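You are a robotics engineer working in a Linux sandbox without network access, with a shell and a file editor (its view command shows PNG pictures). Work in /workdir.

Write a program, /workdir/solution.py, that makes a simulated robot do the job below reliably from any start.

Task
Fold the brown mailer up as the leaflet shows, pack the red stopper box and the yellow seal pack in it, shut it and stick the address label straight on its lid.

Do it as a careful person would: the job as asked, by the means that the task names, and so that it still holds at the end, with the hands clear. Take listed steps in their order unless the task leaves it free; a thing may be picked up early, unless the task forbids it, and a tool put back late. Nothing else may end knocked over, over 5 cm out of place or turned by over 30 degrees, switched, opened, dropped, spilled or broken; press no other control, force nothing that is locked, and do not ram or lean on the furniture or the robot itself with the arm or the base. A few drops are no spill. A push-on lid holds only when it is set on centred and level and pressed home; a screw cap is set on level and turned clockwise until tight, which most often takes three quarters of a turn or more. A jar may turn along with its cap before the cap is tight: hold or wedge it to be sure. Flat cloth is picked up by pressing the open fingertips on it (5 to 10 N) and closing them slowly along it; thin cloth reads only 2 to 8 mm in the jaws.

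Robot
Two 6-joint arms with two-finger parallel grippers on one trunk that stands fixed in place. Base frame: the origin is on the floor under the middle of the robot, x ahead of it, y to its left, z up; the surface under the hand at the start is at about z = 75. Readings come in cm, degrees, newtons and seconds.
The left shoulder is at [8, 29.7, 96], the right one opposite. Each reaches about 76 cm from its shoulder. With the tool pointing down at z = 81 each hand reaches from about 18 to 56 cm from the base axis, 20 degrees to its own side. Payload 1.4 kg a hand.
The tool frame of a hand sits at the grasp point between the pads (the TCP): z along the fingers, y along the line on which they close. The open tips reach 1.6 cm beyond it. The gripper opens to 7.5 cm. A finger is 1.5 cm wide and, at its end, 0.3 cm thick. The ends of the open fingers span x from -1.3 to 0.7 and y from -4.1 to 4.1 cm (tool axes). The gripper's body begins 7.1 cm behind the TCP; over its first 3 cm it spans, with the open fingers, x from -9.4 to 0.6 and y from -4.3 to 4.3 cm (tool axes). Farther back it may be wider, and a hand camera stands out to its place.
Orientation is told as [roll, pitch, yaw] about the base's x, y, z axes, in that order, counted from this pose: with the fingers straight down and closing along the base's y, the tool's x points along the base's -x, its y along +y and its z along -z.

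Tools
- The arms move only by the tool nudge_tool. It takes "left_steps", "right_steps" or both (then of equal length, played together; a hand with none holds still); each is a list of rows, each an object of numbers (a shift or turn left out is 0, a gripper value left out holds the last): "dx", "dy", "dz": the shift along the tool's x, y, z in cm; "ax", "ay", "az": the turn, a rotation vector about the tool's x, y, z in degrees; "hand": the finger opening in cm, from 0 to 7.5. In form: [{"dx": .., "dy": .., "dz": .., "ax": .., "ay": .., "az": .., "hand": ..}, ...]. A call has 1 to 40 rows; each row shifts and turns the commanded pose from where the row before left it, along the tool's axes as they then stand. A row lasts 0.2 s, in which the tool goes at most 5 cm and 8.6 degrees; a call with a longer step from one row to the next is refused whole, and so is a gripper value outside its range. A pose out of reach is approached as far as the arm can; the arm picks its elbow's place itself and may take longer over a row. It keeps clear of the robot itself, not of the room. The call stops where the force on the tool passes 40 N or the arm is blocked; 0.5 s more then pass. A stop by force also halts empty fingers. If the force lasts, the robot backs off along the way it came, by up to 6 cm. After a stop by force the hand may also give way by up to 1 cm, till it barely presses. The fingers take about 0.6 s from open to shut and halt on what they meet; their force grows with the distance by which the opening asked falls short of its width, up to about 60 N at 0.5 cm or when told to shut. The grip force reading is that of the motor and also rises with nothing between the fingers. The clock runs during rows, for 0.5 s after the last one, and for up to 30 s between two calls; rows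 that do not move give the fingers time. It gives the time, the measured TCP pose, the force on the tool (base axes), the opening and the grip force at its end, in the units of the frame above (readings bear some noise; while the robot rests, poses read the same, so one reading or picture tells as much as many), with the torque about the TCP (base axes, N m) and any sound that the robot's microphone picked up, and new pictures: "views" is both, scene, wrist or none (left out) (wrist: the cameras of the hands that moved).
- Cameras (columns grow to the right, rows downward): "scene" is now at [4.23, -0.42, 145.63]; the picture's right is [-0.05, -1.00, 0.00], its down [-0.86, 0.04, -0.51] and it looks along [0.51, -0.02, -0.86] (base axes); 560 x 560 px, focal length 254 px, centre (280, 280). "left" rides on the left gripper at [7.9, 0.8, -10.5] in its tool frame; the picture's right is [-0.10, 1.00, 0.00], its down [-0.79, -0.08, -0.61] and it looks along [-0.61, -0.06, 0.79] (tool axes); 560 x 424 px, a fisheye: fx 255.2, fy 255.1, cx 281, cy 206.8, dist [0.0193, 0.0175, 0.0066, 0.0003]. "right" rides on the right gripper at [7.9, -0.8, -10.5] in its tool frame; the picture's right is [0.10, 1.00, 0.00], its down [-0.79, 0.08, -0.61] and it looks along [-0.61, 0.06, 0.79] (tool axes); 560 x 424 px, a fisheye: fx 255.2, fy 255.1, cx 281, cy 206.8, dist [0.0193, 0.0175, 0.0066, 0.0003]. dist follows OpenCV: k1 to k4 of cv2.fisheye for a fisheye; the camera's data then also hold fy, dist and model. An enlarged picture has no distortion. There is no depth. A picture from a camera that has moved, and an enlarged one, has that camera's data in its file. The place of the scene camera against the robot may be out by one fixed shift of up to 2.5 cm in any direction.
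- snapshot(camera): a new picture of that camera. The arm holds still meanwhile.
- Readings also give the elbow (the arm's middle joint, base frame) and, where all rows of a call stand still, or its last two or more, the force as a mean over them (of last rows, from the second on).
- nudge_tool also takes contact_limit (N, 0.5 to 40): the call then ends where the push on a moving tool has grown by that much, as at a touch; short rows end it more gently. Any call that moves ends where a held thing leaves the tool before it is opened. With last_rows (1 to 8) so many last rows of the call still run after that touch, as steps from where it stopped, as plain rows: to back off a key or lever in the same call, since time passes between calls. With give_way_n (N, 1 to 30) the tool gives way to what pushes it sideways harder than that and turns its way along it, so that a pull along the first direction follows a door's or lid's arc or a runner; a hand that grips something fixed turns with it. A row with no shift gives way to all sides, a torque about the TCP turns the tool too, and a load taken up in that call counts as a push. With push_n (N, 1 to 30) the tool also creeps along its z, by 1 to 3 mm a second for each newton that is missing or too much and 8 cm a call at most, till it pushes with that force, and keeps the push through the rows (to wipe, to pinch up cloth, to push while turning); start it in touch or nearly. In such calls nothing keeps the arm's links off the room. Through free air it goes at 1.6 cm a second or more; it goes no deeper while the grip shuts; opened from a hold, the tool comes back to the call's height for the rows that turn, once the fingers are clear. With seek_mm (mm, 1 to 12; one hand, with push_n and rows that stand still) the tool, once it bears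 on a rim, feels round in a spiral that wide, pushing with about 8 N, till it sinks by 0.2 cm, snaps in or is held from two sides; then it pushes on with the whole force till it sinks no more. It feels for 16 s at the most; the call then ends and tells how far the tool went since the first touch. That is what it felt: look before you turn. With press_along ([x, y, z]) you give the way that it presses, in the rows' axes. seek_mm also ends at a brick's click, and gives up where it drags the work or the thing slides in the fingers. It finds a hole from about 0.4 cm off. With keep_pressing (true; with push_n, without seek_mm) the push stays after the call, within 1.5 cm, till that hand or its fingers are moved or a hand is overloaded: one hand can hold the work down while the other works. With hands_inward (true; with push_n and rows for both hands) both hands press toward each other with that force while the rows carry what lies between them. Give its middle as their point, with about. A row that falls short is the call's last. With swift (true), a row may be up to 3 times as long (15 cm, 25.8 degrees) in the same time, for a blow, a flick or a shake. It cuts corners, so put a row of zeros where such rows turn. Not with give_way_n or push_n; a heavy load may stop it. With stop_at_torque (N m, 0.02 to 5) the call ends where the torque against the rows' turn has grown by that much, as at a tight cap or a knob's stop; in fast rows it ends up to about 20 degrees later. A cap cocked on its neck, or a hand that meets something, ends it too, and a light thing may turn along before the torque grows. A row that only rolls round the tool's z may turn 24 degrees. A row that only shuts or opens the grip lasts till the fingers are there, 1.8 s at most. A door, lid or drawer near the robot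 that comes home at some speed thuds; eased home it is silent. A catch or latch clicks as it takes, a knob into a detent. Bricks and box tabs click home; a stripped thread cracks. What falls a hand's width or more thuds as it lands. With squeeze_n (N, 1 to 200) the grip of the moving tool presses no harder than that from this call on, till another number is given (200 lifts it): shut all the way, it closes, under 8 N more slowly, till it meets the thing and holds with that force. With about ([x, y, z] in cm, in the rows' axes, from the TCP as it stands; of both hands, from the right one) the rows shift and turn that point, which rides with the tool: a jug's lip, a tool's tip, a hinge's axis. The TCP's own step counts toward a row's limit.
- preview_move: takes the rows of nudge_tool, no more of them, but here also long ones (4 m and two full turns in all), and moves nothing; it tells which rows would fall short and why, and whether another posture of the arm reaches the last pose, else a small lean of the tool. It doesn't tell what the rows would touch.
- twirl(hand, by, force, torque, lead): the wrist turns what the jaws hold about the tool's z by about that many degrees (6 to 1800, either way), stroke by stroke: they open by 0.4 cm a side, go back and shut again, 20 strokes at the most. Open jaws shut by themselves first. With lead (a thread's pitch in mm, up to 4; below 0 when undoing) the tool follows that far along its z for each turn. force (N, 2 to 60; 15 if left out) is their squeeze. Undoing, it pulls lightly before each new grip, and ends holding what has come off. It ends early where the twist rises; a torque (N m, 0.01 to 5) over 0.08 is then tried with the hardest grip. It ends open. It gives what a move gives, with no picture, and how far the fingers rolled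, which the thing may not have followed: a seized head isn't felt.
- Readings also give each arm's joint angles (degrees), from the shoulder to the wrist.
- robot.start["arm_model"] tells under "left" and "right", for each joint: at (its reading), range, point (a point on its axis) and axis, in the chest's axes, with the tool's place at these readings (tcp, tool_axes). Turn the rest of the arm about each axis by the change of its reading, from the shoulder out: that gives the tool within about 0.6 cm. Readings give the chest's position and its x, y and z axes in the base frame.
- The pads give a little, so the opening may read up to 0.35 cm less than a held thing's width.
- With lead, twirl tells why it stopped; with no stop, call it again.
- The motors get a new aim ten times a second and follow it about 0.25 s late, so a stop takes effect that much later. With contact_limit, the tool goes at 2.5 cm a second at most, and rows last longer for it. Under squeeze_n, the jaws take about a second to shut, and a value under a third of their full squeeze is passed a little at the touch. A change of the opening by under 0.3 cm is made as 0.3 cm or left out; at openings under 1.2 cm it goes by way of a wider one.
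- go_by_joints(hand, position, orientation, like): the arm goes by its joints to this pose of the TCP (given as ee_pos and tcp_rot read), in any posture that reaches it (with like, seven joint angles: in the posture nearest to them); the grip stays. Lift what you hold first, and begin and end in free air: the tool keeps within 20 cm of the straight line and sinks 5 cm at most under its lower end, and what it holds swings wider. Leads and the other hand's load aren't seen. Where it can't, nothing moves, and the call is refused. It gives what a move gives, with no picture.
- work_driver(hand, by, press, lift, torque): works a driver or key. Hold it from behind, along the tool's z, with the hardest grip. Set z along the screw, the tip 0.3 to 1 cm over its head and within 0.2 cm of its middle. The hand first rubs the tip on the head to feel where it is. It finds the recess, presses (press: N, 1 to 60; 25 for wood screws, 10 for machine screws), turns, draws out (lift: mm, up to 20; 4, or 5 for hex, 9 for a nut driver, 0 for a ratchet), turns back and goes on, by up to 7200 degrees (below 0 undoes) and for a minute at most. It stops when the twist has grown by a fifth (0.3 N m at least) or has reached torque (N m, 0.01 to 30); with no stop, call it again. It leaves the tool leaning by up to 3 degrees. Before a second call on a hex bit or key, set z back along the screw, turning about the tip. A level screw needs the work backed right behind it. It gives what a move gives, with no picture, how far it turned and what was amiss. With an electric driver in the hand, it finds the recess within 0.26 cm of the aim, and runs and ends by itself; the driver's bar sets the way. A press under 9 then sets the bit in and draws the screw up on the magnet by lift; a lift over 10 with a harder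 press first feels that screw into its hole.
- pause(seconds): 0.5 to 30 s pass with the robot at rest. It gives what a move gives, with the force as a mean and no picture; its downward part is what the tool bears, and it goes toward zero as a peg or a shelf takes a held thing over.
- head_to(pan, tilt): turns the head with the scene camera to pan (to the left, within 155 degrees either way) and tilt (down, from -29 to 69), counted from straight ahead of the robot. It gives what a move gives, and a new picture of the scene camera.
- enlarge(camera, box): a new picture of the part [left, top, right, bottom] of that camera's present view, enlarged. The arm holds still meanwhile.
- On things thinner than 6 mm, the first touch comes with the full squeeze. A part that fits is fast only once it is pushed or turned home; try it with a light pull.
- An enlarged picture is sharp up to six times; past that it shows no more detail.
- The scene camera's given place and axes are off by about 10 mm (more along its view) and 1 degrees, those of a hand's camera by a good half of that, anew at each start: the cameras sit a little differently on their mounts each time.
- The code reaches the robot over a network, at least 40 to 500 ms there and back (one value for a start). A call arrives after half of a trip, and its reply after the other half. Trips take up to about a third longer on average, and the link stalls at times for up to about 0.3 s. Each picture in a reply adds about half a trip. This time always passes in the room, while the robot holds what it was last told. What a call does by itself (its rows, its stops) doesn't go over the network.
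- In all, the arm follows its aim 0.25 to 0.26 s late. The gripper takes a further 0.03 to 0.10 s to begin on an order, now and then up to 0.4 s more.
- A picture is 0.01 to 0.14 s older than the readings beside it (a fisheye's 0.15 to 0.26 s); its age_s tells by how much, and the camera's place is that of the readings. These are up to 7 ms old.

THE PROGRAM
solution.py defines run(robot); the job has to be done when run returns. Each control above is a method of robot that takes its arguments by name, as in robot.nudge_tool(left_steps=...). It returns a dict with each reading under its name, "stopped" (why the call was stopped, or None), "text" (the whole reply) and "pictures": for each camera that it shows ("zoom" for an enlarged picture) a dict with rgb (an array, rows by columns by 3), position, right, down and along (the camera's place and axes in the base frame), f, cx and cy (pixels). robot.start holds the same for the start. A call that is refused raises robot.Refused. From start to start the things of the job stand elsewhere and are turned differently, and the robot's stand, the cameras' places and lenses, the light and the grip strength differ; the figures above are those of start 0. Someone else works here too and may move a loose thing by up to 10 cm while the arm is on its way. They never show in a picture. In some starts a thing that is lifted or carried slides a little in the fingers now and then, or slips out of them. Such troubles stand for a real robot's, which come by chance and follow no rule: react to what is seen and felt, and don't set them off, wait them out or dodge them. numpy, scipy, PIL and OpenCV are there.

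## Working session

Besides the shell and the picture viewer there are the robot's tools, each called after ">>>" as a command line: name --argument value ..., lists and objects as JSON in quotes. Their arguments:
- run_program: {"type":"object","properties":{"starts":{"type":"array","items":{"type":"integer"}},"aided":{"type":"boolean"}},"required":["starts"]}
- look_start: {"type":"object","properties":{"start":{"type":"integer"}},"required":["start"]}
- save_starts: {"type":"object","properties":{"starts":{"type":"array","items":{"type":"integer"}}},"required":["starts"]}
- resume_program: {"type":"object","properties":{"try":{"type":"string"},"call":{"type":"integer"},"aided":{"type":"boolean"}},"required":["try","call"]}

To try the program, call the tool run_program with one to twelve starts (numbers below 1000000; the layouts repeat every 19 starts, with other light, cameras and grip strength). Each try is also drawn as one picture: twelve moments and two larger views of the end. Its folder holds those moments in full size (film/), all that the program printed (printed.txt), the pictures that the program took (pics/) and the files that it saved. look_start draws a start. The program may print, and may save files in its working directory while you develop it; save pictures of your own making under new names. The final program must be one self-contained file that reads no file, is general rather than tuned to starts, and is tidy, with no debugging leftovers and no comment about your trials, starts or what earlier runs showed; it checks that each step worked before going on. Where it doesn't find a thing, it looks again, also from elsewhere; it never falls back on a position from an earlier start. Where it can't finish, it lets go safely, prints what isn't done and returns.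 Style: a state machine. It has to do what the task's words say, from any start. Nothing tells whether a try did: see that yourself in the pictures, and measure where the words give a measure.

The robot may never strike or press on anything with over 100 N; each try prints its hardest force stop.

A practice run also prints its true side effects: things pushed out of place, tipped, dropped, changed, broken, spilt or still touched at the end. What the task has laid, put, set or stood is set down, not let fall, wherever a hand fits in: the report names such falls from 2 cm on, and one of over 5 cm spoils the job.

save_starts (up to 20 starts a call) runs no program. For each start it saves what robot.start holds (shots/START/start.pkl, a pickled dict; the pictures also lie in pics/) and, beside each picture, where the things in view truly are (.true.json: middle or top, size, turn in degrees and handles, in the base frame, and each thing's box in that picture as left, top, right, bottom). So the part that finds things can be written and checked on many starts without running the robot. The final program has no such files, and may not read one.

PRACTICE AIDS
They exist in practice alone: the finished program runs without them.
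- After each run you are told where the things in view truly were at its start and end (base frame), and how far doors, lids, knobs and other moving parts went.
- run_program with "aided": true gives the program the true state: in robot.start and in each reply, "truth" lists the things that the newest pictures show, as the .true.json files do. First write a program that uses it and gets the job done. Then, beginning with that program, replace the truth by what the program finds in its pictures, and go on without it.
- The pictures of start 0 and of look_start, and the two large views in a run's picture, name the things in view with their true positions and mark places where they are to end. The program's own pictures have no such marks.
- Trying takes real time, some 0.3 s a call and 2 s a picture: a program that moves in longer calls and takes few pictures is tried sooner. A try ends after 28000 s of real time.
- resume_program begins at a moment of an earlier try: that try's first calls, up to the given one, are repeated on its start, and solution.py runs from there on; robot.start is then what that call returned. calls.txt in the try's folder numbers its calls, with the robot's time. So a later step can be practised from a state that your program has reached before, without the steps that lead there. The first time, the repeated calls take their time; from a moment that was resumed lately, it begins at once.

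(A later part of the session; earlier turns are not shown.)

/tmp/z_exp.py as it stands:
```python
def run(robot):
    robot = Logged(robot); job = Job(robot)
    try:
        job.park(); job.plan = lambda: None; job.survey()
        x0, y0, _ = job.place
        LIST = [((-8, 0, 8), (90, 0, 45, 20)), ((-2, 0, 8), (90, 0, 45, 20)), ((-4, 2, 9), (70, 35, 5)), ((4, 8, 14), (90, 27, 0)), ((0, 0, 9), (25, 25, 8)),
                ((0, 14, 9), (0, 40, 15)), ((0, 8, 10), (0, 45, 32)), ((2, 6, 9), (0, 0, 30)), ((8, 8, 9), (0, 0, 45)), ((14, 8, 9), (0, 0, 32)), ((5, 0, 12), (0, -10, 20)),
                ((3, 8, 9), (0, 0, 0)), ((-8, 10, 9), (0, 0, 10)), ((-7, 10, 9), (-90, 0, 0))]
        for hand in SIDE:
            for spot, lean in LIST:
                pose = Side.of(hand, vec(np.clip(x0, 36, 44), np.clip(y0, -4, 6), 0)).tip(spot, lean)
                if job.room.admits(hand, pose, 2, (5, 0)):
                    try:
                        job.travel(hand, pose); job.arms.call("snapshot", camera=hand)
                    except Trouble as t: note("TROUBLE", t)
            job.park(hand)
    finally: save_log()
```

>>> run_program --starts '[384,390,381,382,391,397]' --aided true

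```text
start 384: the program ran to its end; ended at 324 s after 169 calls; force stops 3, the hardest at 40 N; side effects: sp mailer left back ear is still touched; picture: runs/043_start384/film.png
truly, at the start (base frame, cm): brown mailer middle [43.2, 5.2, 75.1], turned -97.0 degrees; red stopper box middle [40.1, 37.0, 76.4], turned -24.0 degrees; brown mailer inside top [43.6, 5.2, 75.3], turned -97.0 degrees; yellow seal pack middle [55.1, 39.1, 75.9], turned 68.0 degrees; address label middle [57.6, -19.5, 82.5], turned -125.0 degrees; brown mailer right front ear middle [32.3, -5.8, 75.1], turned to -0.0 degrees (shut 90.0, open 0.0); brown mailer left front ear middle [35.2, 18.5, 75.1], turned to -0.0 degrees (shut 90.0, open 0.0); brown mailer front wall middle [33.6, 6.4, 75.1], turned to 0.0 degrees (shut 90.0, open 0.0); brown mailer left inner wall middle [45.7, 26.2, 75.1], turned to 0.0 degrees (shut 90.0, open 0.0); brown mailer left wall top middle [45.2, 22.4, 75.1], turned to 0.0 degrees (shut 90.0, open 0.0); brown mailer left outer wall middle [44.8, 18.5, 75.1], turned to 0.0 degrees (shut 90.0, open 0.0); brown mailer right outer wall middle [41.7, -8.1, 75.1], turned to 0.0 degrees (shut 90.0, open 0.0); brown mailer right wall top middle [41.2, -11.9, 75.1], turned to 0.0 degrees (shut 90.0, open 0.0); brown mailer right inner wall middle [40.8, -15.7, 75.1], turned to 0.0 degrees (shut 90.0, open 0.0); brown mailer left back ear middle [54.2, 16.3, 75.1], turned to 0.0 degrees (shut 90.0, open 0.0); brown mailer right back ear middle [51.3, -8.0, 75.1], turned to 0.0 degrees (shut 90.0, open 0.0)
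truly, at the end (base frame, cm): brown mailer middle [45.0, 2.3, 77.6], turned -91.0 degrees; red stopper box middle [40.1, 37.0, 76.4], turned -24.0 degrees; brown mailer inside top [45.4, 2.3, 77.7], turned -91.0 degrees; yellow seal pack middle [55.1, 39.1, 75.9], turned 68.0 degrees; address label middle [57.6, -19.5, 82.5], turned -125.0 degrees; brown mailer left back ear middle [55.1, 11.6, 78.8], turned to 90.0 degrees (shut 90.0, open 0.0); brown mailer front wall middle [35.9, 2.5, 80.3], turned to 20.6 degrees (shut 90.0, open 0.0); brown mailer right front ear middle [35.7, -9.7, 80.3], turned to -0.2 degrees (shut 90.0, open 0.0); brown mailer left lid wing middle [64.3, 13.3, 75.3], turned to 1.1 degrees (shut 90.0, open 0.0); brown mailer back wall middle [54.6, 2.1, 76.0], turned to -0.8 degrees (shut 90.0, open 0.0); brown mailer left outer wall middle [45.3, 15.7, 77.6], turned to 0.3 degrees (shut 90.0, open 0.0); brown mailer left wall top middle [45.3, 19.6, 77.6], turned to 0.1 degrees (shut 90.0, open 0.0); brown mailer lid middle [64.1, 2.0, 75.3], turned to 8.7 degrees (shut 90.0, open 0.0); brown mailer left front ear middle [36.2, 14.8, 80.3], turned to -0.0 degrees (shut 90.0, open 0.0); brown mailer left inner wall middle [45.4, 23.4, 77.7], turned to -0.0 degrees (shut 90.0, open 0.0); brown mailer right outer wall middle [44.7, -11.1, 77.6], turned to -0.1 degrees (shut 90.0, open 0.0)
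truly, parts that move: brown mailer right front ear turns from 90 (shut) to 0 (open) degrees: -0 at the start, -0.2 to -0 on the way, -0.2 at the end; brown mailer left front ear turns from 90 (shut) to 0 (open) degrees: -0 at the start, -0 to 0.2 on the way, -0 at the end; brown mailer front wall turns from 90 (shut) to 0 (open) degrees: 0 at the start, 0 to 49.8 on the way, 20.6 at the end; brown mailer left inner wall turns from 90 (shut) to 0 (open) degrees: 0 at the start, 0 to 0.2 on the way, -0 at the end; brown mailer left wall top turns from 90 (shut) to 0 (open) degrees: 0 at the start, 0 to 0.3 on the way, 0.1 at the end; brown mailer left outer wall turns from 90 (shut) to 0 (open) degrees: 0 at the start, -0.6 to 2.2 on the way, 0.3 at the end; brown mailer right outer wall turns from 90 (shut) to 0 (open) degrees: 0 at the start, -0.4 to 0.1 on the way, -0.1 at the end; brown mailer right wall top turns from 90 (shut) to 0 (open) degrees: 0 at the start, -0.1 to 0.1 on the way, 0 at the end
Trouble in raise_front_wall: the front wall did not come up
Trouble in raise_front_wall: stopped in row 10 (right hand): the force on the tool passed its limit at 40 N (the readings are from after the stop); the commanded pose is now the measured one
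Trouble in raise_front_wall: stopped in row 9 (right hand): the force on the tool passed its limit at 40 N (the readings are from after the stop); the commanded pose is now the measured one
Trouble in raise_front_wall: stopped in row 10 (right hand): the force on the tool passed its limit at 40 N (the readings are from after the stop); the commanded pose is now the measured one

start 390: the program ran to its end; ended at 853 s after 405 calls; force stops 0; side effects: none; picture: runs/043_start390/film.png
truly, at the start (base frame, cm): brown mailer middle [37.4, -9.9, 75.1], turned -82.0 degrees; red stopper box middle [47.5, 13.5, 76.4], turned 151.0 degrees; brown mailer inside top [37.8, -9.9, 75.3], turned -82.0 degrees; yellow seal pack middle [43.4, 25.2, 75.9], turned 5.0 degrees; address label middle [46.9, -43.0, 82.5], turned -115.0 degrees; brown mailer left front ear middle [26.2, 0.9, 75.1], turned to -0.0 degrees (shut 90.0, open 0.0); brown mailer left wall top middle [35.0, 7.2, 75.1], turned to 0.0 degrees (shut 90.0, open 0.0); brown mailer left outer wall middle [35.6, 3.3, 75.1], turned to 0.0 degrees (shut 90.0, open 0.0); brown mailer right front ear middle [29.7, -23.4, 75.1], turned to -0.0 degrees (shut 90.0, open 0.0); brown mailer left inner wall middle [34.5, 11.0, 75.1], turned to 0.0 degrees (shut 90.0, open 0.0); brown mailer right outer wall middle [39.3, -23.2, 75.1], turned to 0.0 degrees (shut 90.0, open 0.0); brown mailer right wall top middle [39.9, -27.0, 75.1], turned to 0.0 degrees (shut 90.0, open 0.0); brown mailer right inner wall middle [40.4, -30.8, 75.1], turned to 0.0 degrees (shut 90.0, open 0.0); brown mailer front wall middle [27.9, -11.3, 75.1], turned to 0.0 degrees (shut 90.0, open 0.0); brown mailer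 right back ear middle [48.6, -20.7, 75.1], turned to 0.0 degrees (shut 90.0, open 0.0); brown mailer left back ear middle [45.2, 3.6, 75.1], turned to 0.0 degrees (shut 90.0, open 0.0)
truly, at the end (base frame, cm): brown mailer middle [42.3, 6.7, 75.1], turned -82.0 degrees; red stopper box middle [41.8, 10.4, 76.7], turned -177.0 degrees; yellow seal pack middle [42.1, 3.8, 76.2], turned 4.0 degrees; address label middle [43.9, 4.9, 82.3], turned -84.0 degrees; brown mailer left wall top middle [41.0, 16.2, 82.3], turned to 83.5 degrees (shut 90.0, open 0.0); brown mailer left front ear middle [37.6, 15.7, 78.6], turned to 89.6 degrees (shut 90.0, open 0.0); label feeder middle [50.6, -44.8, 78.7], turned -115.0 degrees; brown mailer left outer wall middle [40.9, 16.5, 78.7], turned to 89.6 degrees (shut 90.0, open 0.0); brown mailer left inner wall middle [41.0, 15.8, 78.8], turned to 95.9 degrees (shut 90.0, open 0.0); brown mailer left lid wing middle [41.2, 15.4, 79.4], turned to 89.2 degrees (shut 90.0, open 0.0); brown mailer front wall middle [36.1, 5.9, 78.7], turned to 89.3 degrees (shut 90.0, open 0.0); brown mailer tuck flap middle [36.4, 5.9, 78.6], turned to 88.5 degrees (shut 90.0, open 0.0); brown mailer lid middle [42.3, 6.7, 82.0], turned to 91.1 degrees (shut 90.0, open 0.0)
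truly, parts that move: brown mailer left front ear turns from 90 (shut) to 0 (open) degrees: -0 at the start, -78.3 to 159.5 on the way, 89.6 at the end; brown mailer left wall top turns from 90 (shut) to 0 (open) degrees: 0 at the start, 0 to 99.4 on the way, 83.5 at the end; brown mailer left outer wall turns from 90 (shut) to 0 (open) degrees: 0 at the start, -0.8 to 90.3 on the way, 89.6 at the end; brown mailer right front ear turns from 90 (shut) to 0 (open) degrees: -0 at the start, -78.3 to 157.5 on the way, 89.5 at the end; brown mailer left inner wall turns from 90 (shut) to 0 (open) degrees: 0 at the start, 0 to 109.3 on the way, 95.9 at the end; brown mailer right outer wall turns from 90 (shut) to 0 (open) degrees: 0 at the start, -0.2 to 90.3 on the way, 89.6 at the end; brown mailer right wall top turns from 90 (shut) to 0 (open) degrees: 0 at the start, 0 to 99.6 on the way, 84.5 at the end; brown mailer right inner wall turns from 90 (shut) to 0 (open) degrees: 0 at the start, 0 to 109.6 on the way, 94.9 at the end
Trouble in pack: the red stopper box is not under the hand
Done. The label lies 1 degrees off straight.

start 381: the program ran to its end; ended at 819 s after 375 calls; force stops 0; side effects: none; picture: runs/043_start381/film.png
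truly, at the start (base frame, cm): brown mailer middle [42.8, 10.3, 75.1], turned -58.0 degrees; red stopper box middle [39.3, 44.2, 76.4], turned 102.0 degrees; brown mailer inside top [43.1, 10.5, 75.3], turned -58.0 degrees; yellow seal pack middle [56.3, 44.5, 75.9], turned 173.0 degrees; address label middle [57.1, -29.1, 82.5], turned -114.0 degrees; brown mailer front wall middle [34.6, 5.2, 75.1], turned to 0.0 degrees (shut 90.0, open 0.0); brown mailer right front ear middle [41.2, -5.2, 75.1], turned to -0.0 degrees (shut 90.0, open 0.0); brown mailer left front ear middle [28.2, 15.6, 75.1], turned to -0.0 degrees (shut 90.0, open 0.0); brown mailer left wall top middle [33.6, 25.0, 75.1], turned to 0.0 degrees (shut 90.0, open 0.0); brown mailer left inner wall middle [31.6, 28.2, 75.1], turned to 0.0 degrees (shut 90.0, open 0.0); brown mailer left outer wall middle [35.7, 21.7, 75.1], turned to 0.0 degrees (shut 90.0, open 0.0); brown mailer left back ear middle [44.4, 25.8, 75.1], turned to 0.0 degrees (shut 90.0, open 0.0); brown mailer right outer wall middle [49.9, -1.0, 75.1], turned to 0.0 degrees (shut 90.0, open 0.0); brown mailer right wall top middle [52.0, -4.3, 75.1], turned to 0.0 degrees (shut 90.0, open 0.0); brown mailer back wall middle [51.0, 15.5, 75.1], turned to -0.0 degrees (shut 90.0, open 0.0); brown mailer right inner wall middle [54.0, -7.6, 75.1], turned to 0.0 degrees (shut 90.0, open 0.0)
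truly, at the end (base frame, cm): brown mailer middle [42.3, 6.4, 75.1], turned -87.0 degrees; red stopper box middle [41.8, 9.7, 76.7], turned -177.0 degrees; address label middle [43.7, 4.2, 82.3], turned -88.0 degrees; brown mailer left wall top middle [41.8, 15.9, 82.3], turned to 88.0 degrees (shut 90.0, open 0.0); brown mailer left outer wall middle [41.7, 16.2, 78.7], turned to 89.6 degrees (shut 90.0, open 0.0); brown mailer left inner wall middle [41.8, 15.5, 78.8], turned to 91.6 degrees (shut 90.0, open 0.0); brown mailer left lid wing middle [41.9, 15.1, 79.4], turned to 89.0 degrees (shut 90.0, open 0.0); red scrap tray middle [51.5, -52.0, 76.7], turned -90.0 degrees; brown mailer front wall middle [36.2, 6.0, 78.7], turned to 89.4 degrees (shut 90.0, open 0.0); brown mailer tuck flap middle [36.5, 6.0, 78.6], turned to 88.4 degrees (shut 90.0, open 0.0); brown mailer lid middle [42.4, 6.4, 82.0], turned to 91.3 degrees (shut 90.0, open 0.0)
truly, parts that move: brown mailer front wall turns from 90 (shut) to 0 (open) degrees: 0 at the start, 0 to 161.3 on the way, 89.4 at the end; brown mailer right front ear turns from 90 (shut) to 0 (open) degrees: -0 at the start, -78 to 158 on the way, 89.6 at the end; brown mailer left front ear turns from 90 (shut) to 0 (open) degrees: -0 at the start, -78 to 158 on the way, 89.5 at the end; brown mailer left wall top turns from 90 (shut) to 0 (open) degrees: 0 at the start, 0 to 99.6 on the way, 88 at the end; brown mailer left inner wall turns from 90 (shut) to 0 (open) degrees: 0 at the start, 0 to 107.5 on the way, 91.6 at the end; brown mailer left outer wall turns from 90 (shut) to 0 (open) degrees: 0 at the start, -0.7 to 90.3 on the way, 89.6 at the end; brown mailer left back ear turns from 90 (shut) to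 0 (open) degrees: 0 at the start, 0 to 172 on the way, 89.6 at the end; brown mailer right outer wall turns from 90 (shut) to 0 (open) degrees: 0 at the start, -0.2 to 90.3 on the way, 89.6 at the end
Done. The label lies 2 degrees off straight.

start 382: the program ran to its end; ended at 774 s after 404 calls; force stops 0; side effects: none; picture: runs/043_start382/film.png
truly, at the start (base frame, cm): brown mailer middle [41.4, 2.8, 75.1], turned -109.0 degrees; red stopper box middle [23.8, 29.3, 76.4], turned -47.0 degrees; brown mailer inside top [41.8, 2.7, 75.3], turned -109.0 degrees; yellow seal pack middle [39.1, 32.8, 75.9], turned -15.0 degrees; address label middle [33.7, -35.4, 82.5], turned -60.0 degrees; brown mailer left front ear middle [36.3, 17.5, 75.1], turned to -0.0 degrees (shut 90.0, open 0.0); brown mailer right wall top middle [35.9, -13.6, 75.1], turned to 0.0 degrees (shut 90.0, open 0.0); brown mailer right front ear middle [28.5, -5.7, 75.1], turned to -0.0 degrees (shut 90.0, open 0.0); brown mailer right outer wall middle [37.2, -9.9, 75.1], turned to 0.0 degrees (shut 90.0, open 0.0); brown mailer right inner wall middle [34.7, -17.2, 75.1], turned to 0.0 degrees (shut 90.0, open 0.0); brown mailer left outer wall middle [45.7, 15.5, 75.1], turned to 0.0 degrees (shut 90.0, open 0.0); brown mailer left wall top middle [47.0, 19.2, 75.1], turned to 0.0 degrees (shut 90.0, open 0.0); brown mailer left inner wall middle [48.2, 22.8, 75.1], turned to 0.0 degrees (shut 90.0, open 0.0); brown mailer front wall middle [32.3, 5.9, 75.1], turned to 0.0 degrees (shut 90.0, open 0.0); brown mailer right back ear middle [46.6, -11.9, 75.1], turned to 0.0 degrees (shut 90.0, open 0.0); label feeder middle [37.2, -33.4, 78.7], turned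 -60.0 degrees
truly, at the end (base frame, cm): brown mailer middle [42.1, 8.7, 75.1], turned -84.0 degrees; red stopper box middle [41.3, 11.9, 76.7], turned 7.0 degrees; address label middle [43.3, 7.0, 82.2], turned -84.0 degrees; label feeder middle [37.3, -33.3, 78.7], turned -60.0 degrees; brown mailer left wall top middle [41.0, 18.2, 82.3], turned to 87.2 degrees (shut 90.0, open 0.0); brown mailer left outer wall middle [41.0, 18.5, 78.7], turned to 89.6 degrees (shut 90.0, open 0.0); brown mailer left lid wing middle [41.2, 17.4, 79.4], turned to 89.2 degrees (shut 90.0, open 0.0); brown mailer left inner wall middle [41.1, 17.8, 78.8], turned to 92.2 degrees (shut 90.0, open 0.0); red scrap tray middle [41.5, -62.0, 76.7], turned -90.0 degrees; brown mailer front wall middle [35.9, 8.1, 78.7], turned to 89.3 degrees (shut 90.0, open 0.0); brown mailer tuck flap middle [36.2, 8.1, 78.6], turned to 88.5 degrees (shut 90.0, open 0.0); brown mailer lid middle [42.1, 8.7, 82.0], turned to 91.2 degrees (shut 90.0, open 0.0); brown mailer back wall middle [48.1, 9.4, 78.7], turned to 91.0 degrees (shut 90.0, open 0.0)
truly, parts that move: brown mailer left front ear turns from 90 (shut) to 0 (open) degrees: -0 at the start, -75.8 to 158 on the way, 89.5 at the end; brown mailer right wall top turns from 90 (shut) to 0 (open) degrees: 0 at the start, 0 to 99.4 on the way, 85.5 at the end; brown mailer right front ear turns from 90 (shut) to 0 (open) degrees: -0 at the start, -75.8 to 157.9 on the way, 89.5 at the end; brown mailer right outer wall turns from 90 (shut) to 0 (open) degrees: 0 at the start, -0.2 to 90.3 on the way, 89.6 at the end; brown mailer right inner wall turns from 90 (shut) to 0 (open) degrees: 0 at the start, 0 to 108.4 on the way, 93.9 at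 the end; brown mailer left outer wall turns from 90 (shut) to 0 (open) degrees: 0 at the start, -0.5 to 90.3 on the way, 89.6 at the end; brown mailer left wall top turns from 90 (shut) to 0 (open) degrees: 0 at the start, 0 to 99.6 on the way, 87.2 at the end; brown mailer left inner wall turns from 90 (shut) to 0 (open) degrees: 0 at the start, 0 to 107.1 on the way, 92.2 at the end
Done. The label lies 1 degrees off straight.

start 391: the program ran to its end; ended at 882 s after 424 calls; force stops 0; side effects: none; picture: runs/043_start391/film.png
truly, at the start (base frame, cm): brown mailer middle [33.3, 12.1, 75.1], turned -96.0 degrees; red stopper box middle [69.1, 27.1, 76.4], turned -125.0 degrees; brown mailer inside top [33.7, 12.1, 75.3], turned -96.0 degrees; yellow seal pack middle [51.8, 33.5, 75.9], turned 13.0 degrees; address label middle [38.4, -38.3, 82.5], turned -67.0 degrees; brown mailer right wall top middle [31.6, -5.1, 75.1], turned to 0.0 degrees (shut 90.0, open 0.0); brown mailer right outer wall middle [32.0, -1.2, 75.1], turned to 0.0 degrees (shut 90.0, open 0.0); brown mailer right front ear middle [22.5, 0.9, 75.1], turned to -0.0 degrees (shut 90.0, open 0.0); brown mailer right inner wall middle [31.2, -8.9, 75.1], turned to 0.0 degrees (shut 90.0, open 0.0); brown mailer right back ear middle [41.6, -1.1, 75.1], turned to 0.0 degrees (shut 90.0, open 0.0); brown mailer front wall middle [23.7, 13.1, 75.1], turned to 0.0 degrees (shut 90.0, open 0.0); brown mailer left front ear middle [25.1, 25.3, 75.1], turned to -0.0 degrees (shut 90.0, open 0.0); brown mailer left outer wall middle [34.7, 25.4, 75.1], turned to 0.0 degrees (shut 90.0, open 0.0); brown mailer left wall top middle [35.1, 29.3, 75.1], turned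 to 0.0 degrees (shut 90.0, open 0.0); brown mailer back wall middle [43.0, 11.1, 75.1], turned to -0.0 degrees (shut 90.0, open 0.0); brown mailer left inner wall middle [35.5, 33.1, 75.1], turned to 0.0 degrees (shut 90.0, open 0.0)
truly, at the end (base frame, cm): brown mailer middle [42.5, 6.9, 75.1], turned -89.0 degrees; red stopper box middle [42.7, 10.4, 76.7], turned 179.0 degrees; address label middle [43.2, 5.2, 82.2], turned -89.0 degrees; label feeder middle [42.0, -36.8, 78.7], turned -68.0 degrees; brown mailer left wall top middle [42.4, 16.4, 82.3], turned to 88.9 degrees (shut 90.0, open 0.0); brown mailer left outer wall middle [42.4, 16.8, 78.7], turned to 89.6 degrees (shut 90.0, open 0.0); brown mailer left lid wing middle [42.5, 15.6, 79.4], turned to 89.2 degrees (shut 90.0, open 0.0); brown mailer left inner wall middle [42.4, 16.0, 78.8], turned to 90.6 degrees (shut 90.0, open 0.0); brown mailer front wall middle [36.3, 6.8, 78.7], turned to 89.4 degrees (shut 90.0, open 0.0); brown mailer tuck flap middle [36.6, 6.8, 78.6], turned to 88.4 degrees (shut 90.0, open 0.0); brown mailer lid middle [42.5, 6.9, 82.0], turned to 91.2 degrees (shut 90.0, open 0.0); red scrap tray middle [51.5, -57.0, 76.7], turned -90.0 degrees
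truly, parts that move: brown mailer right wall top turns from 90 (shut) to 0 (open) degrees: 0 at the start, 0 to 99.5 on the way, 83.9 at the end; brown mailer right outer wall turns from 90 (shut) to 0 (open) degrees: 0 at the start, -0.3 to 90.3 on the way, 89.6 at the end; brown mailer right front ear turns from 90 (shut) to 0 (open) degrees: -0 at the start, -74.7 to 159 on the way, 89.6 at the end; brown mailer right inner wall turns from 90 (shut) to 0 (open) degrees: 0 at the start, 0 to 110 on the way, 95.5 at the end; brown mailer right back ear turns from 90 (shut) to 0 (open) degrees: 0 at the start, 0 to 172 on the way, 89.6 at the end; brown mailer front wall turns from 90 (shut) to 0 (open) degrees: 0 at the start, 0 to 160.3 on the way, 89.4 at the end; brown mailer left front ear turns from 90 (shut) to 0 (open) degrees: -0 at the start, -74.7 to 156.4 on the way, 89.5 at the end; brown mailer left outer wall turns from 90 (shut) to 0 (open) degrees: 0 at the start, -0.8 to 90.3 on the way, 89.6 at the end
Trouble in pack: the red stopper box is not under the hand
Done. The label lies 1 degrees off straight.

start 397: the program ran to its end; ended at 985 s after 395 calls; force stops 0; side effects: none; picture: runs/043_start397/film.png
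truly, at the start (base frame, cm): brown mailer middle [41.4, -2.8, 75.1], turned -81.0 degrees; red stopper box middle [53.2, 23.1, 76.4], turned -175.0 degrees; brown mailer inside top [41.8, -2.7, 75.3], turned -81.0 degrees; yellow seal pack middle [75.7, 12.2, 75.9], turned -44.0 degrees; address label middle [59.4, -33.2, 82.5], turned -107.0 degrees; brown mailer right front ear middle [33.9, -16.4, 75.1], turned to -0.0 degrees (shut 90.0, open 0.0); brown mailer front wall middle [31.9, -4.3, 75.1], turned to 0.0 degrees (shut 90.0, open 0.0); brown mailer right outer wall middle [43.5, -16.0, 75.1], turned to 0.0 degrees (shut 90.0, open 0.0); brown mailer right wall top middle [44.1, -19.8, 75.1], turned to 0.0 degrees (shut 90.0, open 0.0); brown mailer right inner wall middle [44.7, -23.6, 75.1], turned to 0.0 degrees (shut 90.0, open 0.0); brown mailer left front ear middle [30.1, 7.9, 75.1], turned to -0.0 degrees (shut 90.0, open 0.0); brown mailer right back ear middle [52.8, -13.4, 75.1], turned to 0.0 degrees (shut 90.0, open 0.0); brown mailer back wall middle [51.0, -1.3, 75.1], turned to -0.0 degrees (shut 90.0, open 0.0); brown mailer left outer wall middle [39.4, 10.5, 75.1], turned to 0.0 degrees (shut 90.0, open 0.0); brown mailer left inner wall middle [38.2, 18.1, 75.1], turned to 0.0 degrees (shut 90.0, open 0.0); brown mailer left wall top middle [38.8, 14.3, 75.1], turned to 0.0 degrees (shut 90.0, open 0.0)
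truly, at the end (base frame, cm): brown mailer middle [42.3, 7.3, 75.1], turned -86.0 degrees; red stopper box middle [42.3, 10.1, 76.7], turned -175.0 degrees; address label middle [43.5, 5.5, 82.2], turned -82.0 degrees; brown mailer left wall top middle [41.6, 16.8, 82.3], turned to 83.1 degrees (shut 90.0, open 0.0); brown mailer left outer wall middle [41.6, 17.1, 78.7], turned to 89.7 degrees (shut 90.0, open 0.0); brown mailer left inner wall middle [41.6, 16.4, 78.8], turned to 96.4 degrees (shut 90.0, open 0.0); brown mailer left lid wing middle [41.8, 16.0, 79.4], turned to 89.1 degrees (shut 90.0, open 0.0); brown mailer front wall middle [36.1, 6.8, 78.7], turned to 89.3 degrees (shut 90.0, open 0.0); brown mailer tuck flap middle [36.4, 6.9, 78.6], turned to 88.5 degrees (shut 90.0, open 0.0); brown mailer lid middle [42.3, 7.3, 82.0], turned to 91.2 degrees (shut 90.0, open 0.0)
truly, parts that move: brown mailer right front ear turns from 90 (shut) to 0 (open) degrees: -0 at the start, -76.7 to 157.1 on the way, 89.6 at the end; brown mailer front wall turns from 90 (shut) to 0 (open) degrees: 0 at the start, 0 to 160.9 on the way, 89.3 at the end; brown mailer right outer wall turns from 90 (shut) to 0 (open) degrees: 0 at the start, -0.4 to 90.3 on the way, 89.6 at the end; brown mailer right wall top turns from 90 (shut) to 0 (open) degrees: 0 at the start, 0 to 99.2 on the way, 83.8 at the end; brown mailer right inner wall turns from 90 (shut) to 0 (open) degrees: 0 at the start, 0 to 106.9 on the way, 95.6 at the end; brown mailer left front ear turns from 90 (shut) to 0 (open) degrees: -0 at the start, -76.7 to 157 on the way, 89.6 at the end; brown mailer right back ear turns from 90 (shut) to 0 (open) degrees: 0 at the start, 0 to 172 on the way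, 89.6 at the end; brown mailer back wall turns from 90 (shut) to 0 (open) degrees: -0 at the start, -1 to 91.1 on the way, 91.1 at the end
Done. The label lies 4 degrees off straight.
```

```bash
cd /workdir/dev; cp /tmp/z_exp.py z_exp.py; python build.py fin/a_core.py fin/b_shape.py fin/c_arms.py fin/d_plan.py fin/e_eyes.py fin/f_moves.py fin/z_dev.py fin/g_job.py z_exp.py; tail -4 /workdir/solution.py; grep -h 'in hand\|on lid\|label grasp' /workdir/runs/043_start*/log.txt | tr '\n' ';'
```

```text
2643 lines
                        job.travel(hand, pose); job.arms.call("snapshot", camera=hand)
                    except Trouble as t: note("TROUBLE", t)
            job.park(hand)
    finally: save_log()
340 on lid 0.16 -0.00 -0.03 0.00;342 label grasp 35 20 (6, 0.3);351 in hand -0.84 -0.60 2.57 0.84;375 on lid 1.09 -0.46 -1.55 0.98;368 on lid 0.27 -0.02 -0.27 0.00;370 label grasp 35 28 (6, 0.3);380 in hand -2.23 -0.00 7.44 0.85;404 on lid 0.78 -0.09 -0.79 0.97;370 on lid 0.27 -0.00 0.00 0.00;372 label grasp 35 20 (6, 0.3);381 in hand -1.33 -0.70 2.99 0.82;405 on lid 1.10 -0.21 -1.47 0.97;386 on lid 0.26 -0.02 -0.26 0.00;388 label grasp 35 20 (6, 0.3);398 in hand -0.84 -0.93 -3.93 0.84;424 on lid 0.43 0.06 0.56 0.98;359 on lid 0.27 -0.01 -0.22 0.00;361 label grasp 35 20 (6, 0.3);371 in hand -0.73 -0.31 2.53 0.86;395 on lid 0.79 -0.13 3.98 0.97;
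```

>>> run_program --starts '[384,390,381,391,392]' --aided true

```text
start 384: the program ran to its end; ended at 120 s after 77 calls; force stops 0; side effects: none; picture: runs/044_start384/film.png
truly, at the start (base frame, cm): brown mailer middle [43.2, 5.2, 75.1], turned -97.0 degrees; red stopper box middle [40.1, 37.0, 76.4], turned -24.0 degrees; brown mailer inside top [43.6, 5.2, 75.3], turned -97.0 degrees; yellow seal pack middle [55.1, 39.1, 75.9], turned 68.0 degrees; address label middle [57.6, -19.5, 82.5], turned -125.0 degrees; brown mailer right front ear middle [32.3, -5.8, 75.1], turned to -0.0 degrees (shut 90.0, open 0.0); brown mailer left front ear middle [35.2, 18.5, 75.1], turned to -0.0 degrees (shut 90.0, open 0.0); brown mailer front wall middle [33.6, 6.4, 75.1], turned to 0.0 degrees (shut 90.0, open 0.0); brown mailer left inner wall middle [45.7, 26.2, 75.1], turned to 0.0 degrees (shut 90.0, open 0.0); brown mailer left wall top middle [45.2, 22.4, 75.1], turned to 0.0 degrees (shut 90.0, open 0.0); brown mailer left outer wall middle [44.8, 18.5, 75.1], turned to 0.0 degrees (shut 90.0, open 0.0); brown mailer right outer wall middle [41.7, -8.1, 75.1], turned to 0.0 degrees (shut 90.0, open 0.0); brown mailer right wall top middle [41.2, -11.9, 75.1], turned to 0.0 degrees (shut 90.0, open 0.0); brown mailer right inner wall middle [40.8, -15.7, 75.1], turned to 0.0 degrees (shut 90.0, open 0.0); brown mailer left back ear middle [54.2, 16.3, 75.1], turned to 0.0 degrees (shut 90.0, open 0.0); brown mailer right back ear middle [51.3, -8.0, 75.1], turned to 0.0 degrees (shut 90.0, open 0.0)
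truly, at the end (base frame, cm): brown mailer middle [43.2, 5.2, 75.1], turned -97.0 degrees; red stopper box middle [40.1, 37.0, 76.4], turned -24.0 degrees; brown mailer inside top [43.6, 5.2, 75.3], turned -97.0 degrees; yellow seal pack middle [55.1, 39.1, 75.9], turned 68.0 degrees; address label middle [57.6, -19.5, 82.5], turned -125.0 degrees; brown mailer left front ear middle [35.2, 18.5, 75.1], turned to -0.0 degrees (shut 90.0, open 0.0); brown mailer left inner wall middle [45.7, 26.2, 75.1], turned to 0.0 degrees (shut 90.0, open 0.0); brown mailer left wall top middle [45.2, 22.4, 75.1], turned to 0.0 degrees (shut 90.0, open 0.0); brown mailer right inner wall middle [40.8, -15.7, 75.1], turned to 0.0 degrees (shut 90.0, open 0.0); brown mailer left outer wall middle [44.8, 18.5, 75.1], turned to 0.0 degrees (shut 90.0, open 0.0); red scrap tray middle [51.5, -52.0, 76.7], turned -90.0 degrees; brown mailer right wall top middle [41.2, -11.9, 75.1], turned to 0.0 degrees (shut 90.0, open 0.0); brown mailer right front ear middle [32.3, -5.8, 75.1], turned to -0.0 degrees (shut 90.0, open 0.0); brown mailer front wall middle [33.6, 6.4, 75.1], turned to 0.0 degrees (shut 90.0, open 0.0); brown mailer right outer wall middle [41.7, -8.1, 75.1], turned to 0.0 degrees (shut 90.0, open 0.0)
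truly, parts that move: brown mailer right front ear turns from 90 (shut) to 0 (open) degrees: -0 at the start, -0 to -0 on the way, -0 at the end; brown mailer left front ear turns from 90 (shut) to 0 (open) degrees: -0 at the start, -0 to -0 on the way, -0 at the end; brown mailer front wall turns from 90 (shut) to 0 (open) degrees: 0 at the start, 0 to 0 on the way, 0 at the end; brown mailer left inner wall turns from 90 (shut) to 0 (open) degrees: 0 at the start, 0 to 0 on the way, 0 at the end; brown mailer left wall top turns from 90 (shut) to 0 (open) degrees: 0 at the start, 0 to 0 on the way, 0 at the end; brown mailer left outer wall turns from 90 (shut) to 0 (open) degrees: 0 at the start, 0 to 0 on the way, 0 at the end; brown mailer right outer wall turns from 90 (shut) to 0 (open) degrees: 0 at the start, 0 to 0 on the way, 0 at the end; brown mailer right wall top turns from 90 (shut) to 0 (open) degrees: 0 at the start, 0 to 0 on the way, 0 at the end

start 390: the program ran to its end; ended at 123 s after 75 calls; force stops 0; side effects: none; picture: runs/044_start390/film.png
truly, at the start (base frame, cm): brown mailer middle [37.4, -9.9, 75.1], turned -82.0 degrees; red stopper box middle [47.5, 13.5, 76.4], turned 151.0 degrees; brown mailer inside top [37.8, -9.9, 75.3], turned -82.0 degrees; yellow seal pack middle [43.4, 25.2, 75.9], turned 5.0 degrees; address label middle [46.9, -43.0, 82.5], turned -115.0 degrees; brown mailer left front ear middle [26.2, 0.9, 75.1], turned to -0.0 degrees (shut 90.0, open 0.0); brown mailer left wall top middle [35.0, 7.2, 75.1], turned to 0.0 degrees (shut 90.0, open 0.0); brown mailer left outer wall middle [35.6, 3.3, 75.1], turned to 0.0 degrees (shut 90.0, open 0.0); brown mailer right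 front ear middle [29.7, -23.4, 75.1], turned to -0.0 degrees (shut 90.0, open 0.0); brown mailer left inner wall middle [34.5, 11.0, 75.1], turned to 0.0 degrees (shut 90.0, open 0.0); brown mailer right outer wall middle [39.3, -23.2, 75.1], turned to 0.0 degrees (shut 90.0, open 0.0); brown mailer right wall top middle [39.9, -27.0, 75.1], turned to 0.0 degrees (shut 90.0, open 0.0); brown mailer right inner wall middle [40.4, -30.8, 75.1], turned to 0.0 degrees (shut 90.0, open 0.0); brown mailer front wall middle [27.9, -11.3, 75.1], turned to 0.0 degrees (shut 90.0, open 0.0); brown mailer right back ear middle [48.6, -20.7, 75.1], turned to 0.0 degrees (shut 90.0, open 0.0); brown mailer left back ear middle [45.2, 3.6, 75.1], turned to 0.0 degrees (shut 90.0, open 0.0)
truly, at the end (base frame, cm): brown mailer middle [37.4, -9.9, 75.1], turned -82.0 degrees; red stopper box middle [47.5, 13.5, 76.4], turned 151.0 degrees; brown mailer inside top [37.8, -9.9, 75.3], turned -82.0 degrees; yellow seal pack middle [43.4, 25.2, 75.9], turned 5.0 degrees; address label middle [46.9, -43.0, 82.5], turned -115.0 degrees; brown mailer right front ear middle [29.7, -23.4, 75.1], turned to -0.0 degrees (shut 90.0, open 0.0); brown mailer right inner wall middle [40.4, -30.8, 75.1], turned to 0.0 degrees (shut 90.0, open 0.0); brown mailer right wall top middle [39.9, -27.0, 75.1], turned to 0.0 degrees (shut 90.0, open 0.0); brown mailer right outer wall middle [39.3, -23.2, 75.1], turned to 0.0 degrees (shut 90.0, open 0.0); label feeder middle [50.6, -44.7, 78.7], turned -115.0 degrees; brown mailer front wall middle [27.9, -11.3, 75.1], turned to 0.0 degrees (shut 90.0, open 0.0); brown mailer left inner wall middle [34.5, 11.0, 75.1], turned to 0.0 degrees (shut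 90.0, open 0.0); brown mailer right back ear middle [48.6, -20.7, 75.1], turned to 0.0 degrees (shut 90.0, open 0.0); brown mailer left wall top middle [35.0, 7.2, 75.1], turned to 0.0 degrees (shut 90.0, open 0.0)
truly, parts that move: brown mailer left front ear turns from 90 (shut) to 0 (open) degrees: -0 at the start, -0 to -0 on the way, -0 at the end; brown mailer left wall top turns from 90 (shut) to 0 (open) degrees: 0 at the start, 0 to 0 on the way, 0 at the end; brown mailer left outer wall turns from 90 (shut) to 0 (open) degrees: 0 at the start, 0 to 0 on the way, 0 at the end; brown mailer right front ear turns from 90 (shut) to 0 (open) degrees: -0 at the start, -0 to -0 on the way, -0 at the end; brown mailer left inner wall turns from 90 (shut) to 0 (open) degrees: 0 at the start, 0 to 0 on the way, 0 at the end; brown mailer right outer wall turns from 90 (shut) to 0 (open) degrees: 0 at the start, 0 to 0 on the way, 0 at the end; brown mailer right wall top turns from 90 (shut) to 0 (open) degrees: 0 at the start, 0 to 0 on the way, 0 at the end; brown mailer right inner wall turns from 90 (shut) to 0 (open) degrees: 0 at the start, 0 to 0 on the way, 0 at the end

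start 381: the program ran to its end; ended at 135 s after 77 calls; force stops 0; side effects: none; picture: runs/044_start381/film.png
truly, at the start (base frame, cm): brown mailer middle [42.8, 10.3, 75.1], turned -58.0 degrees; red stopper box middle [39.3, 44.2, 76.4], turned 102.0 degrees; brown mailer inside top [43.1, 10.5, 75.3], turned -58.0 degrees; yellow seal pack middle [56.3, 44.5, 75.9], turned 173.0 degrees; address label middle [57.1, -29.1, 82.5], turned -114.0 degrees; brown mailer front wall middle [34.6, 5.2, 75.1], turned to 0.0 degrees (shut 90.0, open 0.0); brown mailer right front ear middle [41.2, -5.2, 75.1], turned to -0.0 degrees (shut 90.0, open 0.0); brown mailer left front ear middle [28.2, 15.6, 75.1], turned to -0.0 degrees (shut 90.0, open 0.0); brown mailer left wall top middle [33.6, 25.0, 75.1], turned to 0.0 degrees (shut 90.0, open 0.0); brown mailer left inner wall middle [31.6, 28.2, 75.1], turned to 0.0 degrees (shut 90.0, open 0.0); brown mailer left outer wall middle [35.7, 21.7, 75.1], turned to 0.0 degrees (shut 90.0, open 0.0); brown mailer left back ear middle [44.4, 25.8, 75.1], turned to 0.0 degrees (shut 90.0, open 0.0); brown mailer right outer wall middle [49.9, -1.0, 75.1], turned to 0.0 degrees (shut 90.0, open 0.0); brown mailer right wall top middle [52.0, -4.3, 75.1], turned to 0.0 degrees (shut 90.0, open 0.0); brown mailer back wall middle [51.0, 15.5, 75.1], turned to -0.0 degrees (shut 90.0, open 0.0); brown mailer right inner wall middle [54.0, -7.6, 75.1], turned to 0.0 degrees (shut 90.0, open 0.0)
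truly, at the end (base frame, cm): brown mailer middle [42.8, 10.3, 75.1], turned -58.0 degrees; red stopper box middle [39.3, 44.2, 76.4], turned 102.0 degrees; brown mailer inside top [43.1, 10.5, 75.3], turned -58.0 degrees; yellow seal pack middle [56.3, 44.5, 75.9], turned 173.0 degrees; address label middle [57.1, -29.1, 82.5], turned -114.0 degrees; brown mailer left inner wall middle [31.6, 28.2, 75.1], turned to 0.0 degrees (shut 90.0, open 0.0); brown mailer left wall top middle [33.6, 25.0, 75.1], turned to 0.0 degrees (shut 90.0, open 0.0); brown mailer left outer wall middle [35.7, 21.7, 75.1], turned to 0.0 degrees (shut 90.0, open 0.0); brown mailer left front ear middle [28.2, 15.6, 75.1], turned to -0.0 degrees (shut 90.0, open 0.0); brown mailer left back ear middle [44.4, 25.8, 75.1], turned to 0.0 degrees (shut 90.0, open 0.0); red scrap tray middle [51.5, -52.0, 76.7], turned -90.0 degrees; brown mailer left lid wing middle [53.1, 30.2, 75.1], turned to 0.0 degrees (shut 90.0, open 0.0); brown mailer front wall middle [34.6, 5.2, 75.1], turned to 0.0 degrees (shut 90.0, open 0.0); brown mailer back wall middle [51.0, 15.5, 75.1], turned to -0.0 degrees (shut 90.0, open 0.0)
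truly, parts that move: brown mailer front wall turns from 90 (shut) to 0 (open) degrees: 0 at the start, 0 to 0 on the way, 0 at the end; brown mailer right front ear turns from 90 (shut) to 0 (open) degrees: -0 at the start, -0 to -0 on the way, -0 at the end; brown mailer left front ear turns from 90 (shut) to 0 (open) degrees: -0 at the start, -0 to -0 on the way, -0 at the end; brown mailer left wall top turns from 90 (shut) to 0 (open) degrees: 0 at the start, 0 to 0 on the way, 0 at the end; brown mailer left inner wall turns from 90 (shut) to 0 (open) degrees: 0 at the start, 0 to 0 on the way, 0 at the end; brown mailer left outer wall turns from 90 (shut) to 0 (open) degrees: 0 at the start, 0 to 0 on the way, 0 at the end; brown mailer left back ear turns from 90 (shut) to 0 (open) degrees: 0 at the start, 0 to 0 on the way, 0 at the end; brown mailer right outer wall turns from 90 (shut) to 0 (open) degrees: 0 at the start, 0 to 0 on the way, 0 at the end

start 391: the program ran to its end; ended at 130 s after 77 calls; force stops 0; side effects: none; picture: runs/044_start391/film.png
truly, at the start (base frame, cm): brown mailer middle [33.3, 12.1, 75.1], turned -96.0 degrees; red stopper box middle [69.1, 27.1, 76.4], turned -125.0 degrees; brown mailer inside top [33.7, 12.1, 75.3], turned -96.0 degrees; yellow seal pack middle [51.8, 33.5, 75.9], turned 13.0 degrees; address label middle [38.4, -38.3, 82.5], turned -67.0 degrees; brown mailer right wall top middle [31.6, -5.1, 75.1], turned to 0.0 degrees (shut 90.0, open 0.0); brown mailer right outer wall middle [32.0, -1.2, 75.1], turned to 0.0 degrees (shut 90.0, open 0.0); brown mailer right front ear middle [22.5, 0.9, 75.1], turned to -0.0 degrees (shut 90.0, open 0.0); brown mailer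 right inner wall middle [31.2, -8.9, 75.1], turned to 0.0 degrees (shut 90.0, open 0.0); brown mailer right back ear middle [41.6, -1.1, 75.1], turned to 0.0 degrees (shut 90.0, open 0.0); brown mailer front wall middle [23.7, 13.1, 75.1], turned to 0.0 degrees (shut 90.0, open 0.0); brown mailer left front ear middle [25.1, 25.3, 75.1], turned to -0.0 degrees (shut 90.0, open 0.0); brown mailer left outer wall middle [34.7, 25.4, 75.1], turned to 0.0 degrees (shut 90.0, open 0.0); brown mailer left wall top middle [35.1, 29.3, 75.1], turned to 0.0 degrees (shut 90.0, open 0.0); brown mailer back wall middle [43.0, 11.1, 75.1], turned to -0.0 degrees (shut 90.0, open 0.0); brown mailer left inner wall middle [35.5, 33.1, 75.1], turned to 0.0 degrees (shut 90.0, open 0.0)
truly, at the end (base frame, cm): brown mailer middle [33.3, 12.1, 75.1], turned -96.0 degrees; red stopper box middle [69.1, 27.1, 76.4], turned -125.0 degrees; brown mailer inside top [33.7, 12.1, 75.3], turned -96.0 degrees; yellow seal pack middle [51.8, 33.5, 75.9], turned 13.0 degrees; address label middle [38.4, -38.3, 82.5], turned -67.0 degrees; brown mailer left front ear middle [25.1, 25.3, 75.1], turned to -0.0 degrees (shut 90.0, open 0.0); brown mailer left inner wall middle [35.5, 33.1, 75.1], turned to 0.0 degrees (shut 90.0, open 0.0); label feeder middle [42.1, -36.7, 78.7], turned -67.0 degrees; brown mailer left wall top middle [35.1, 29.3, 75.1], turned to 0.0 degrees (shut 90.0, open 0.0); brown mailer left outer wall middle [34.7, 25.4, 75.1], turned to 0.0 degrees (shut 90.0, open 0.0); brown mailer front wall middle [23.7, 13.1, 75.1], turned to 0.0 degrees (shut 90.0, open 0.0); brown mailer left back ear middle [44.1, 23.3, 75.1], turned to 0.0 degrees (shut 90.0, open 0.0);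 brown mailer right inner wall middle [31.2, -8.9, 75.1], turned to 0.0 degrees (shut 90.0, open 0.0); red scrap tray middle [51.5, -57.0, 76.7], turned -90.0 degrees; brown mailer back wall middle [43.0, 11.1, 75.1], turned to -0.0 degrees (shut 90.0, open 0.0); brown mailer right wall top middle [31.6, -5.1, 75.1], turned to 0.0 degrees (shut 90.0, open 0.0)
truly, parts that move: brown mailer right wall top turns from 90 (shut) to 0 (open) degrees: 0 at the start, 0 to 0 on the way, 0 at the end; brown mailer right outer wall turns from 90 (shut) to 0 (open) degrees: 0 at the start, 0 to 0 on the way, 0 at the end; brown mailer right front ear turns from 90 (shut) to 0 (open) degrees: -0 at the start, -0 to -0 on the way, -0 at the end; brown mailer right inner wall turns from 90 (shut) to 0 (open) degrees: 0 at the start, 0 to 0 on the way, 0 at the end; brown mailer right back ear turns from 90 (shut) to 0 (open) degrees: 0 at the start, 0 to 0 on the way, 0 at the end; brown mailer front wall turns from 90 (shut) to 0 (open) degrees: 0 at the start, 0 to 0 on the way, 0 at the end; brown mailer left front ear turns from 90 (shut) to 0 (open) degrees: -0 at the start, -0 to -0 on the way, -0 at the end; brown mailer left outer wall turns from 90 (shut) to 0 (open) degrees: 0 at the start, 0 to 0 on the way, 0 at the end

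start 392: the program ran to its end; ended at 149 s after 79 calls; force stops 0; side effects: none; picture: runs/044_start392/film.png
truly, at the start (base frame, cm): brown mailer middle [43.9, -4.7, 75.1], turned 141.0 degrees; red stopper box middle [39.8, 24.1, 76.4], turned 167.0 degrees; brown mailer inside top [43.7, -5.0, 75.3], turned 141.0 degrees; yellow seal pack middle [62.0, 17.2, 75.9], turned -81.0 degrees; address label middle [50.8, -35.2, 82.5], turned -81.0 degrees; brown mailer lid middle [31.7, -19.6, 75.1], turned to -0.0 degrees (shut 90.0, open 0.0); brown mailer right inner wall middle [27.6, 8.7, 75.1], turned to 0.0 degrees (shut 90.0, open 0.0); brown mailer right wall top middle [30.6, 6.3, 75.1], turned to 0.0 degrees (shut 90.0, open 0.0); brown mailer back wall middle [37.8, -12.2, 75.1], turned to -0.0 degrees (shut 90.0, open 0.0); brown mailer left lid wing middle [40.5, -26.8, 75.1], turned to 0.0 degrees (shut 90.0, open 0.0); brown mailer right front ear middle [40.6, 10.5, 75.1], turned to -0.0 degrees (shut 90.0, open 0.0); brown mailer tuck flap middle [25.9, -26.6, 75.1], turned to -0.0 degrees (shut 90.0, open 0.0); brown mailer right outer wall middle [33.6, 3.8, 75.1], turned to 0.0 degrees (shut 90.0, open 0.0); brown mailer right lid wing middle [22.9, -12.4, 75.1], turned to 0.0 degrees (shut 90.0, open 0.0); brown mailer left back ear middle [47.3, -19.9, 75.1], turned to 0.0 degrees (shut 90.0, open 0.0); brown mailer right back ear middle [28.4, -4.3, 75.1], turned to 0.0 degrees (shut 90.0, open 0.0)
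truly, at the end (base frame, cm): brown mailer middle [43.9, -4.7, 75.1], turned 141.0 degrees; red stopper box middle [39.8, 24.1, 76.4], turned 167.0 degrees; brown mailer inside top [43.7, -5.0, 75.3], turned 141.0 degrees; yellow seal pack middle [62.0, 17.2, 75.9], turned -81.0 degrees; address label middle [50.8, -35.2, 82.5], turned -81.0 degrees; brown mailer tuck flap middle [25.9, -26.6, 75.1], turned to -0.0 degrees (shut 90.0, open 0.0); brown mailer left lid wing middle [40.5, -26.8, 75.1], turned to 0.0 degrees (shut 90.0, open 0.0); brown mailer lid middle [31.7, -19.6, 75.1], turned to -0.0 degrees (shut 90.0, open 0.0); brown mailer right lid wing middle [22.9, -12.4, 75.1], turned to 0.0 degrees (shut 90.0, open 0.0); label feeder middle [54.8, -34.5, 78.7], turned -81.0 degrees; brown mailer right inner wall middle [27.6, 8.7, 75.1], turned to 0.0 degrees (shut 90.0, open 0.0); brown mailer back wall middle [37.8, -12.2, 75.1], turned to -0.0 degrees (shut 90.0, open 0.0); brown mailer left back ear middle [47.3, -19.9, 75.1], turned to 0.0 degrees (shut 90.0, open 0.0); brown mailer right wall top middle [30.6, 6.3, 75.1], turned to 0.0 degrees (shut 90.0, open 0.0); brown mailer right front ear middle [40.6, 10.5, 75.1], turned to -0.0 degrees (shut 90.0, open 0.0); brown mailer right back ear middle [28.4, -4.3, 75.1], turned to 0.0 degrees (shut 90.0, open 0.0)
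truly, parts that move: brown mailer lid turns from 90 (shut) to 0 (open) degrees: -0 at the start, -0 to -0 on the way, -0 at the end; brown mailer right inner wall turns from 90 (shut) to 0 (open) degrees: 0 at the start, 0 to 0 on the way, 0 at the end; brown mailer right wall top turns from 90 (shut) to 0 (open) degrees: 0 at the start, 0 to 0 on the way, 0 at the end; brown mailer back wall turns from 90 (shut) to 0 (open) degrees: -0 at the start, -0 to -0 on the way, -0 at the end; brown mailer left lid wing turns from 90 (shut) to 0 (open) degrees: 0 at the start, 0 to 0 on the way, 0 at the end; brown mailer right front ear turns from 90 (shut) to 0 (open) degrees: -0 at the start, -0 to -0 on the way, -0 at the end; brown mailer tuck flap turns from 90 (shut) to 0 (open) degrees: -0 at the start, -0 to -0 on the way, -0 at the end; brown mailer right outer wall turns from 90 (shut) to 0 (open) degrees: 0 at the start, 0 to 0 on the way, 0 at the end
```

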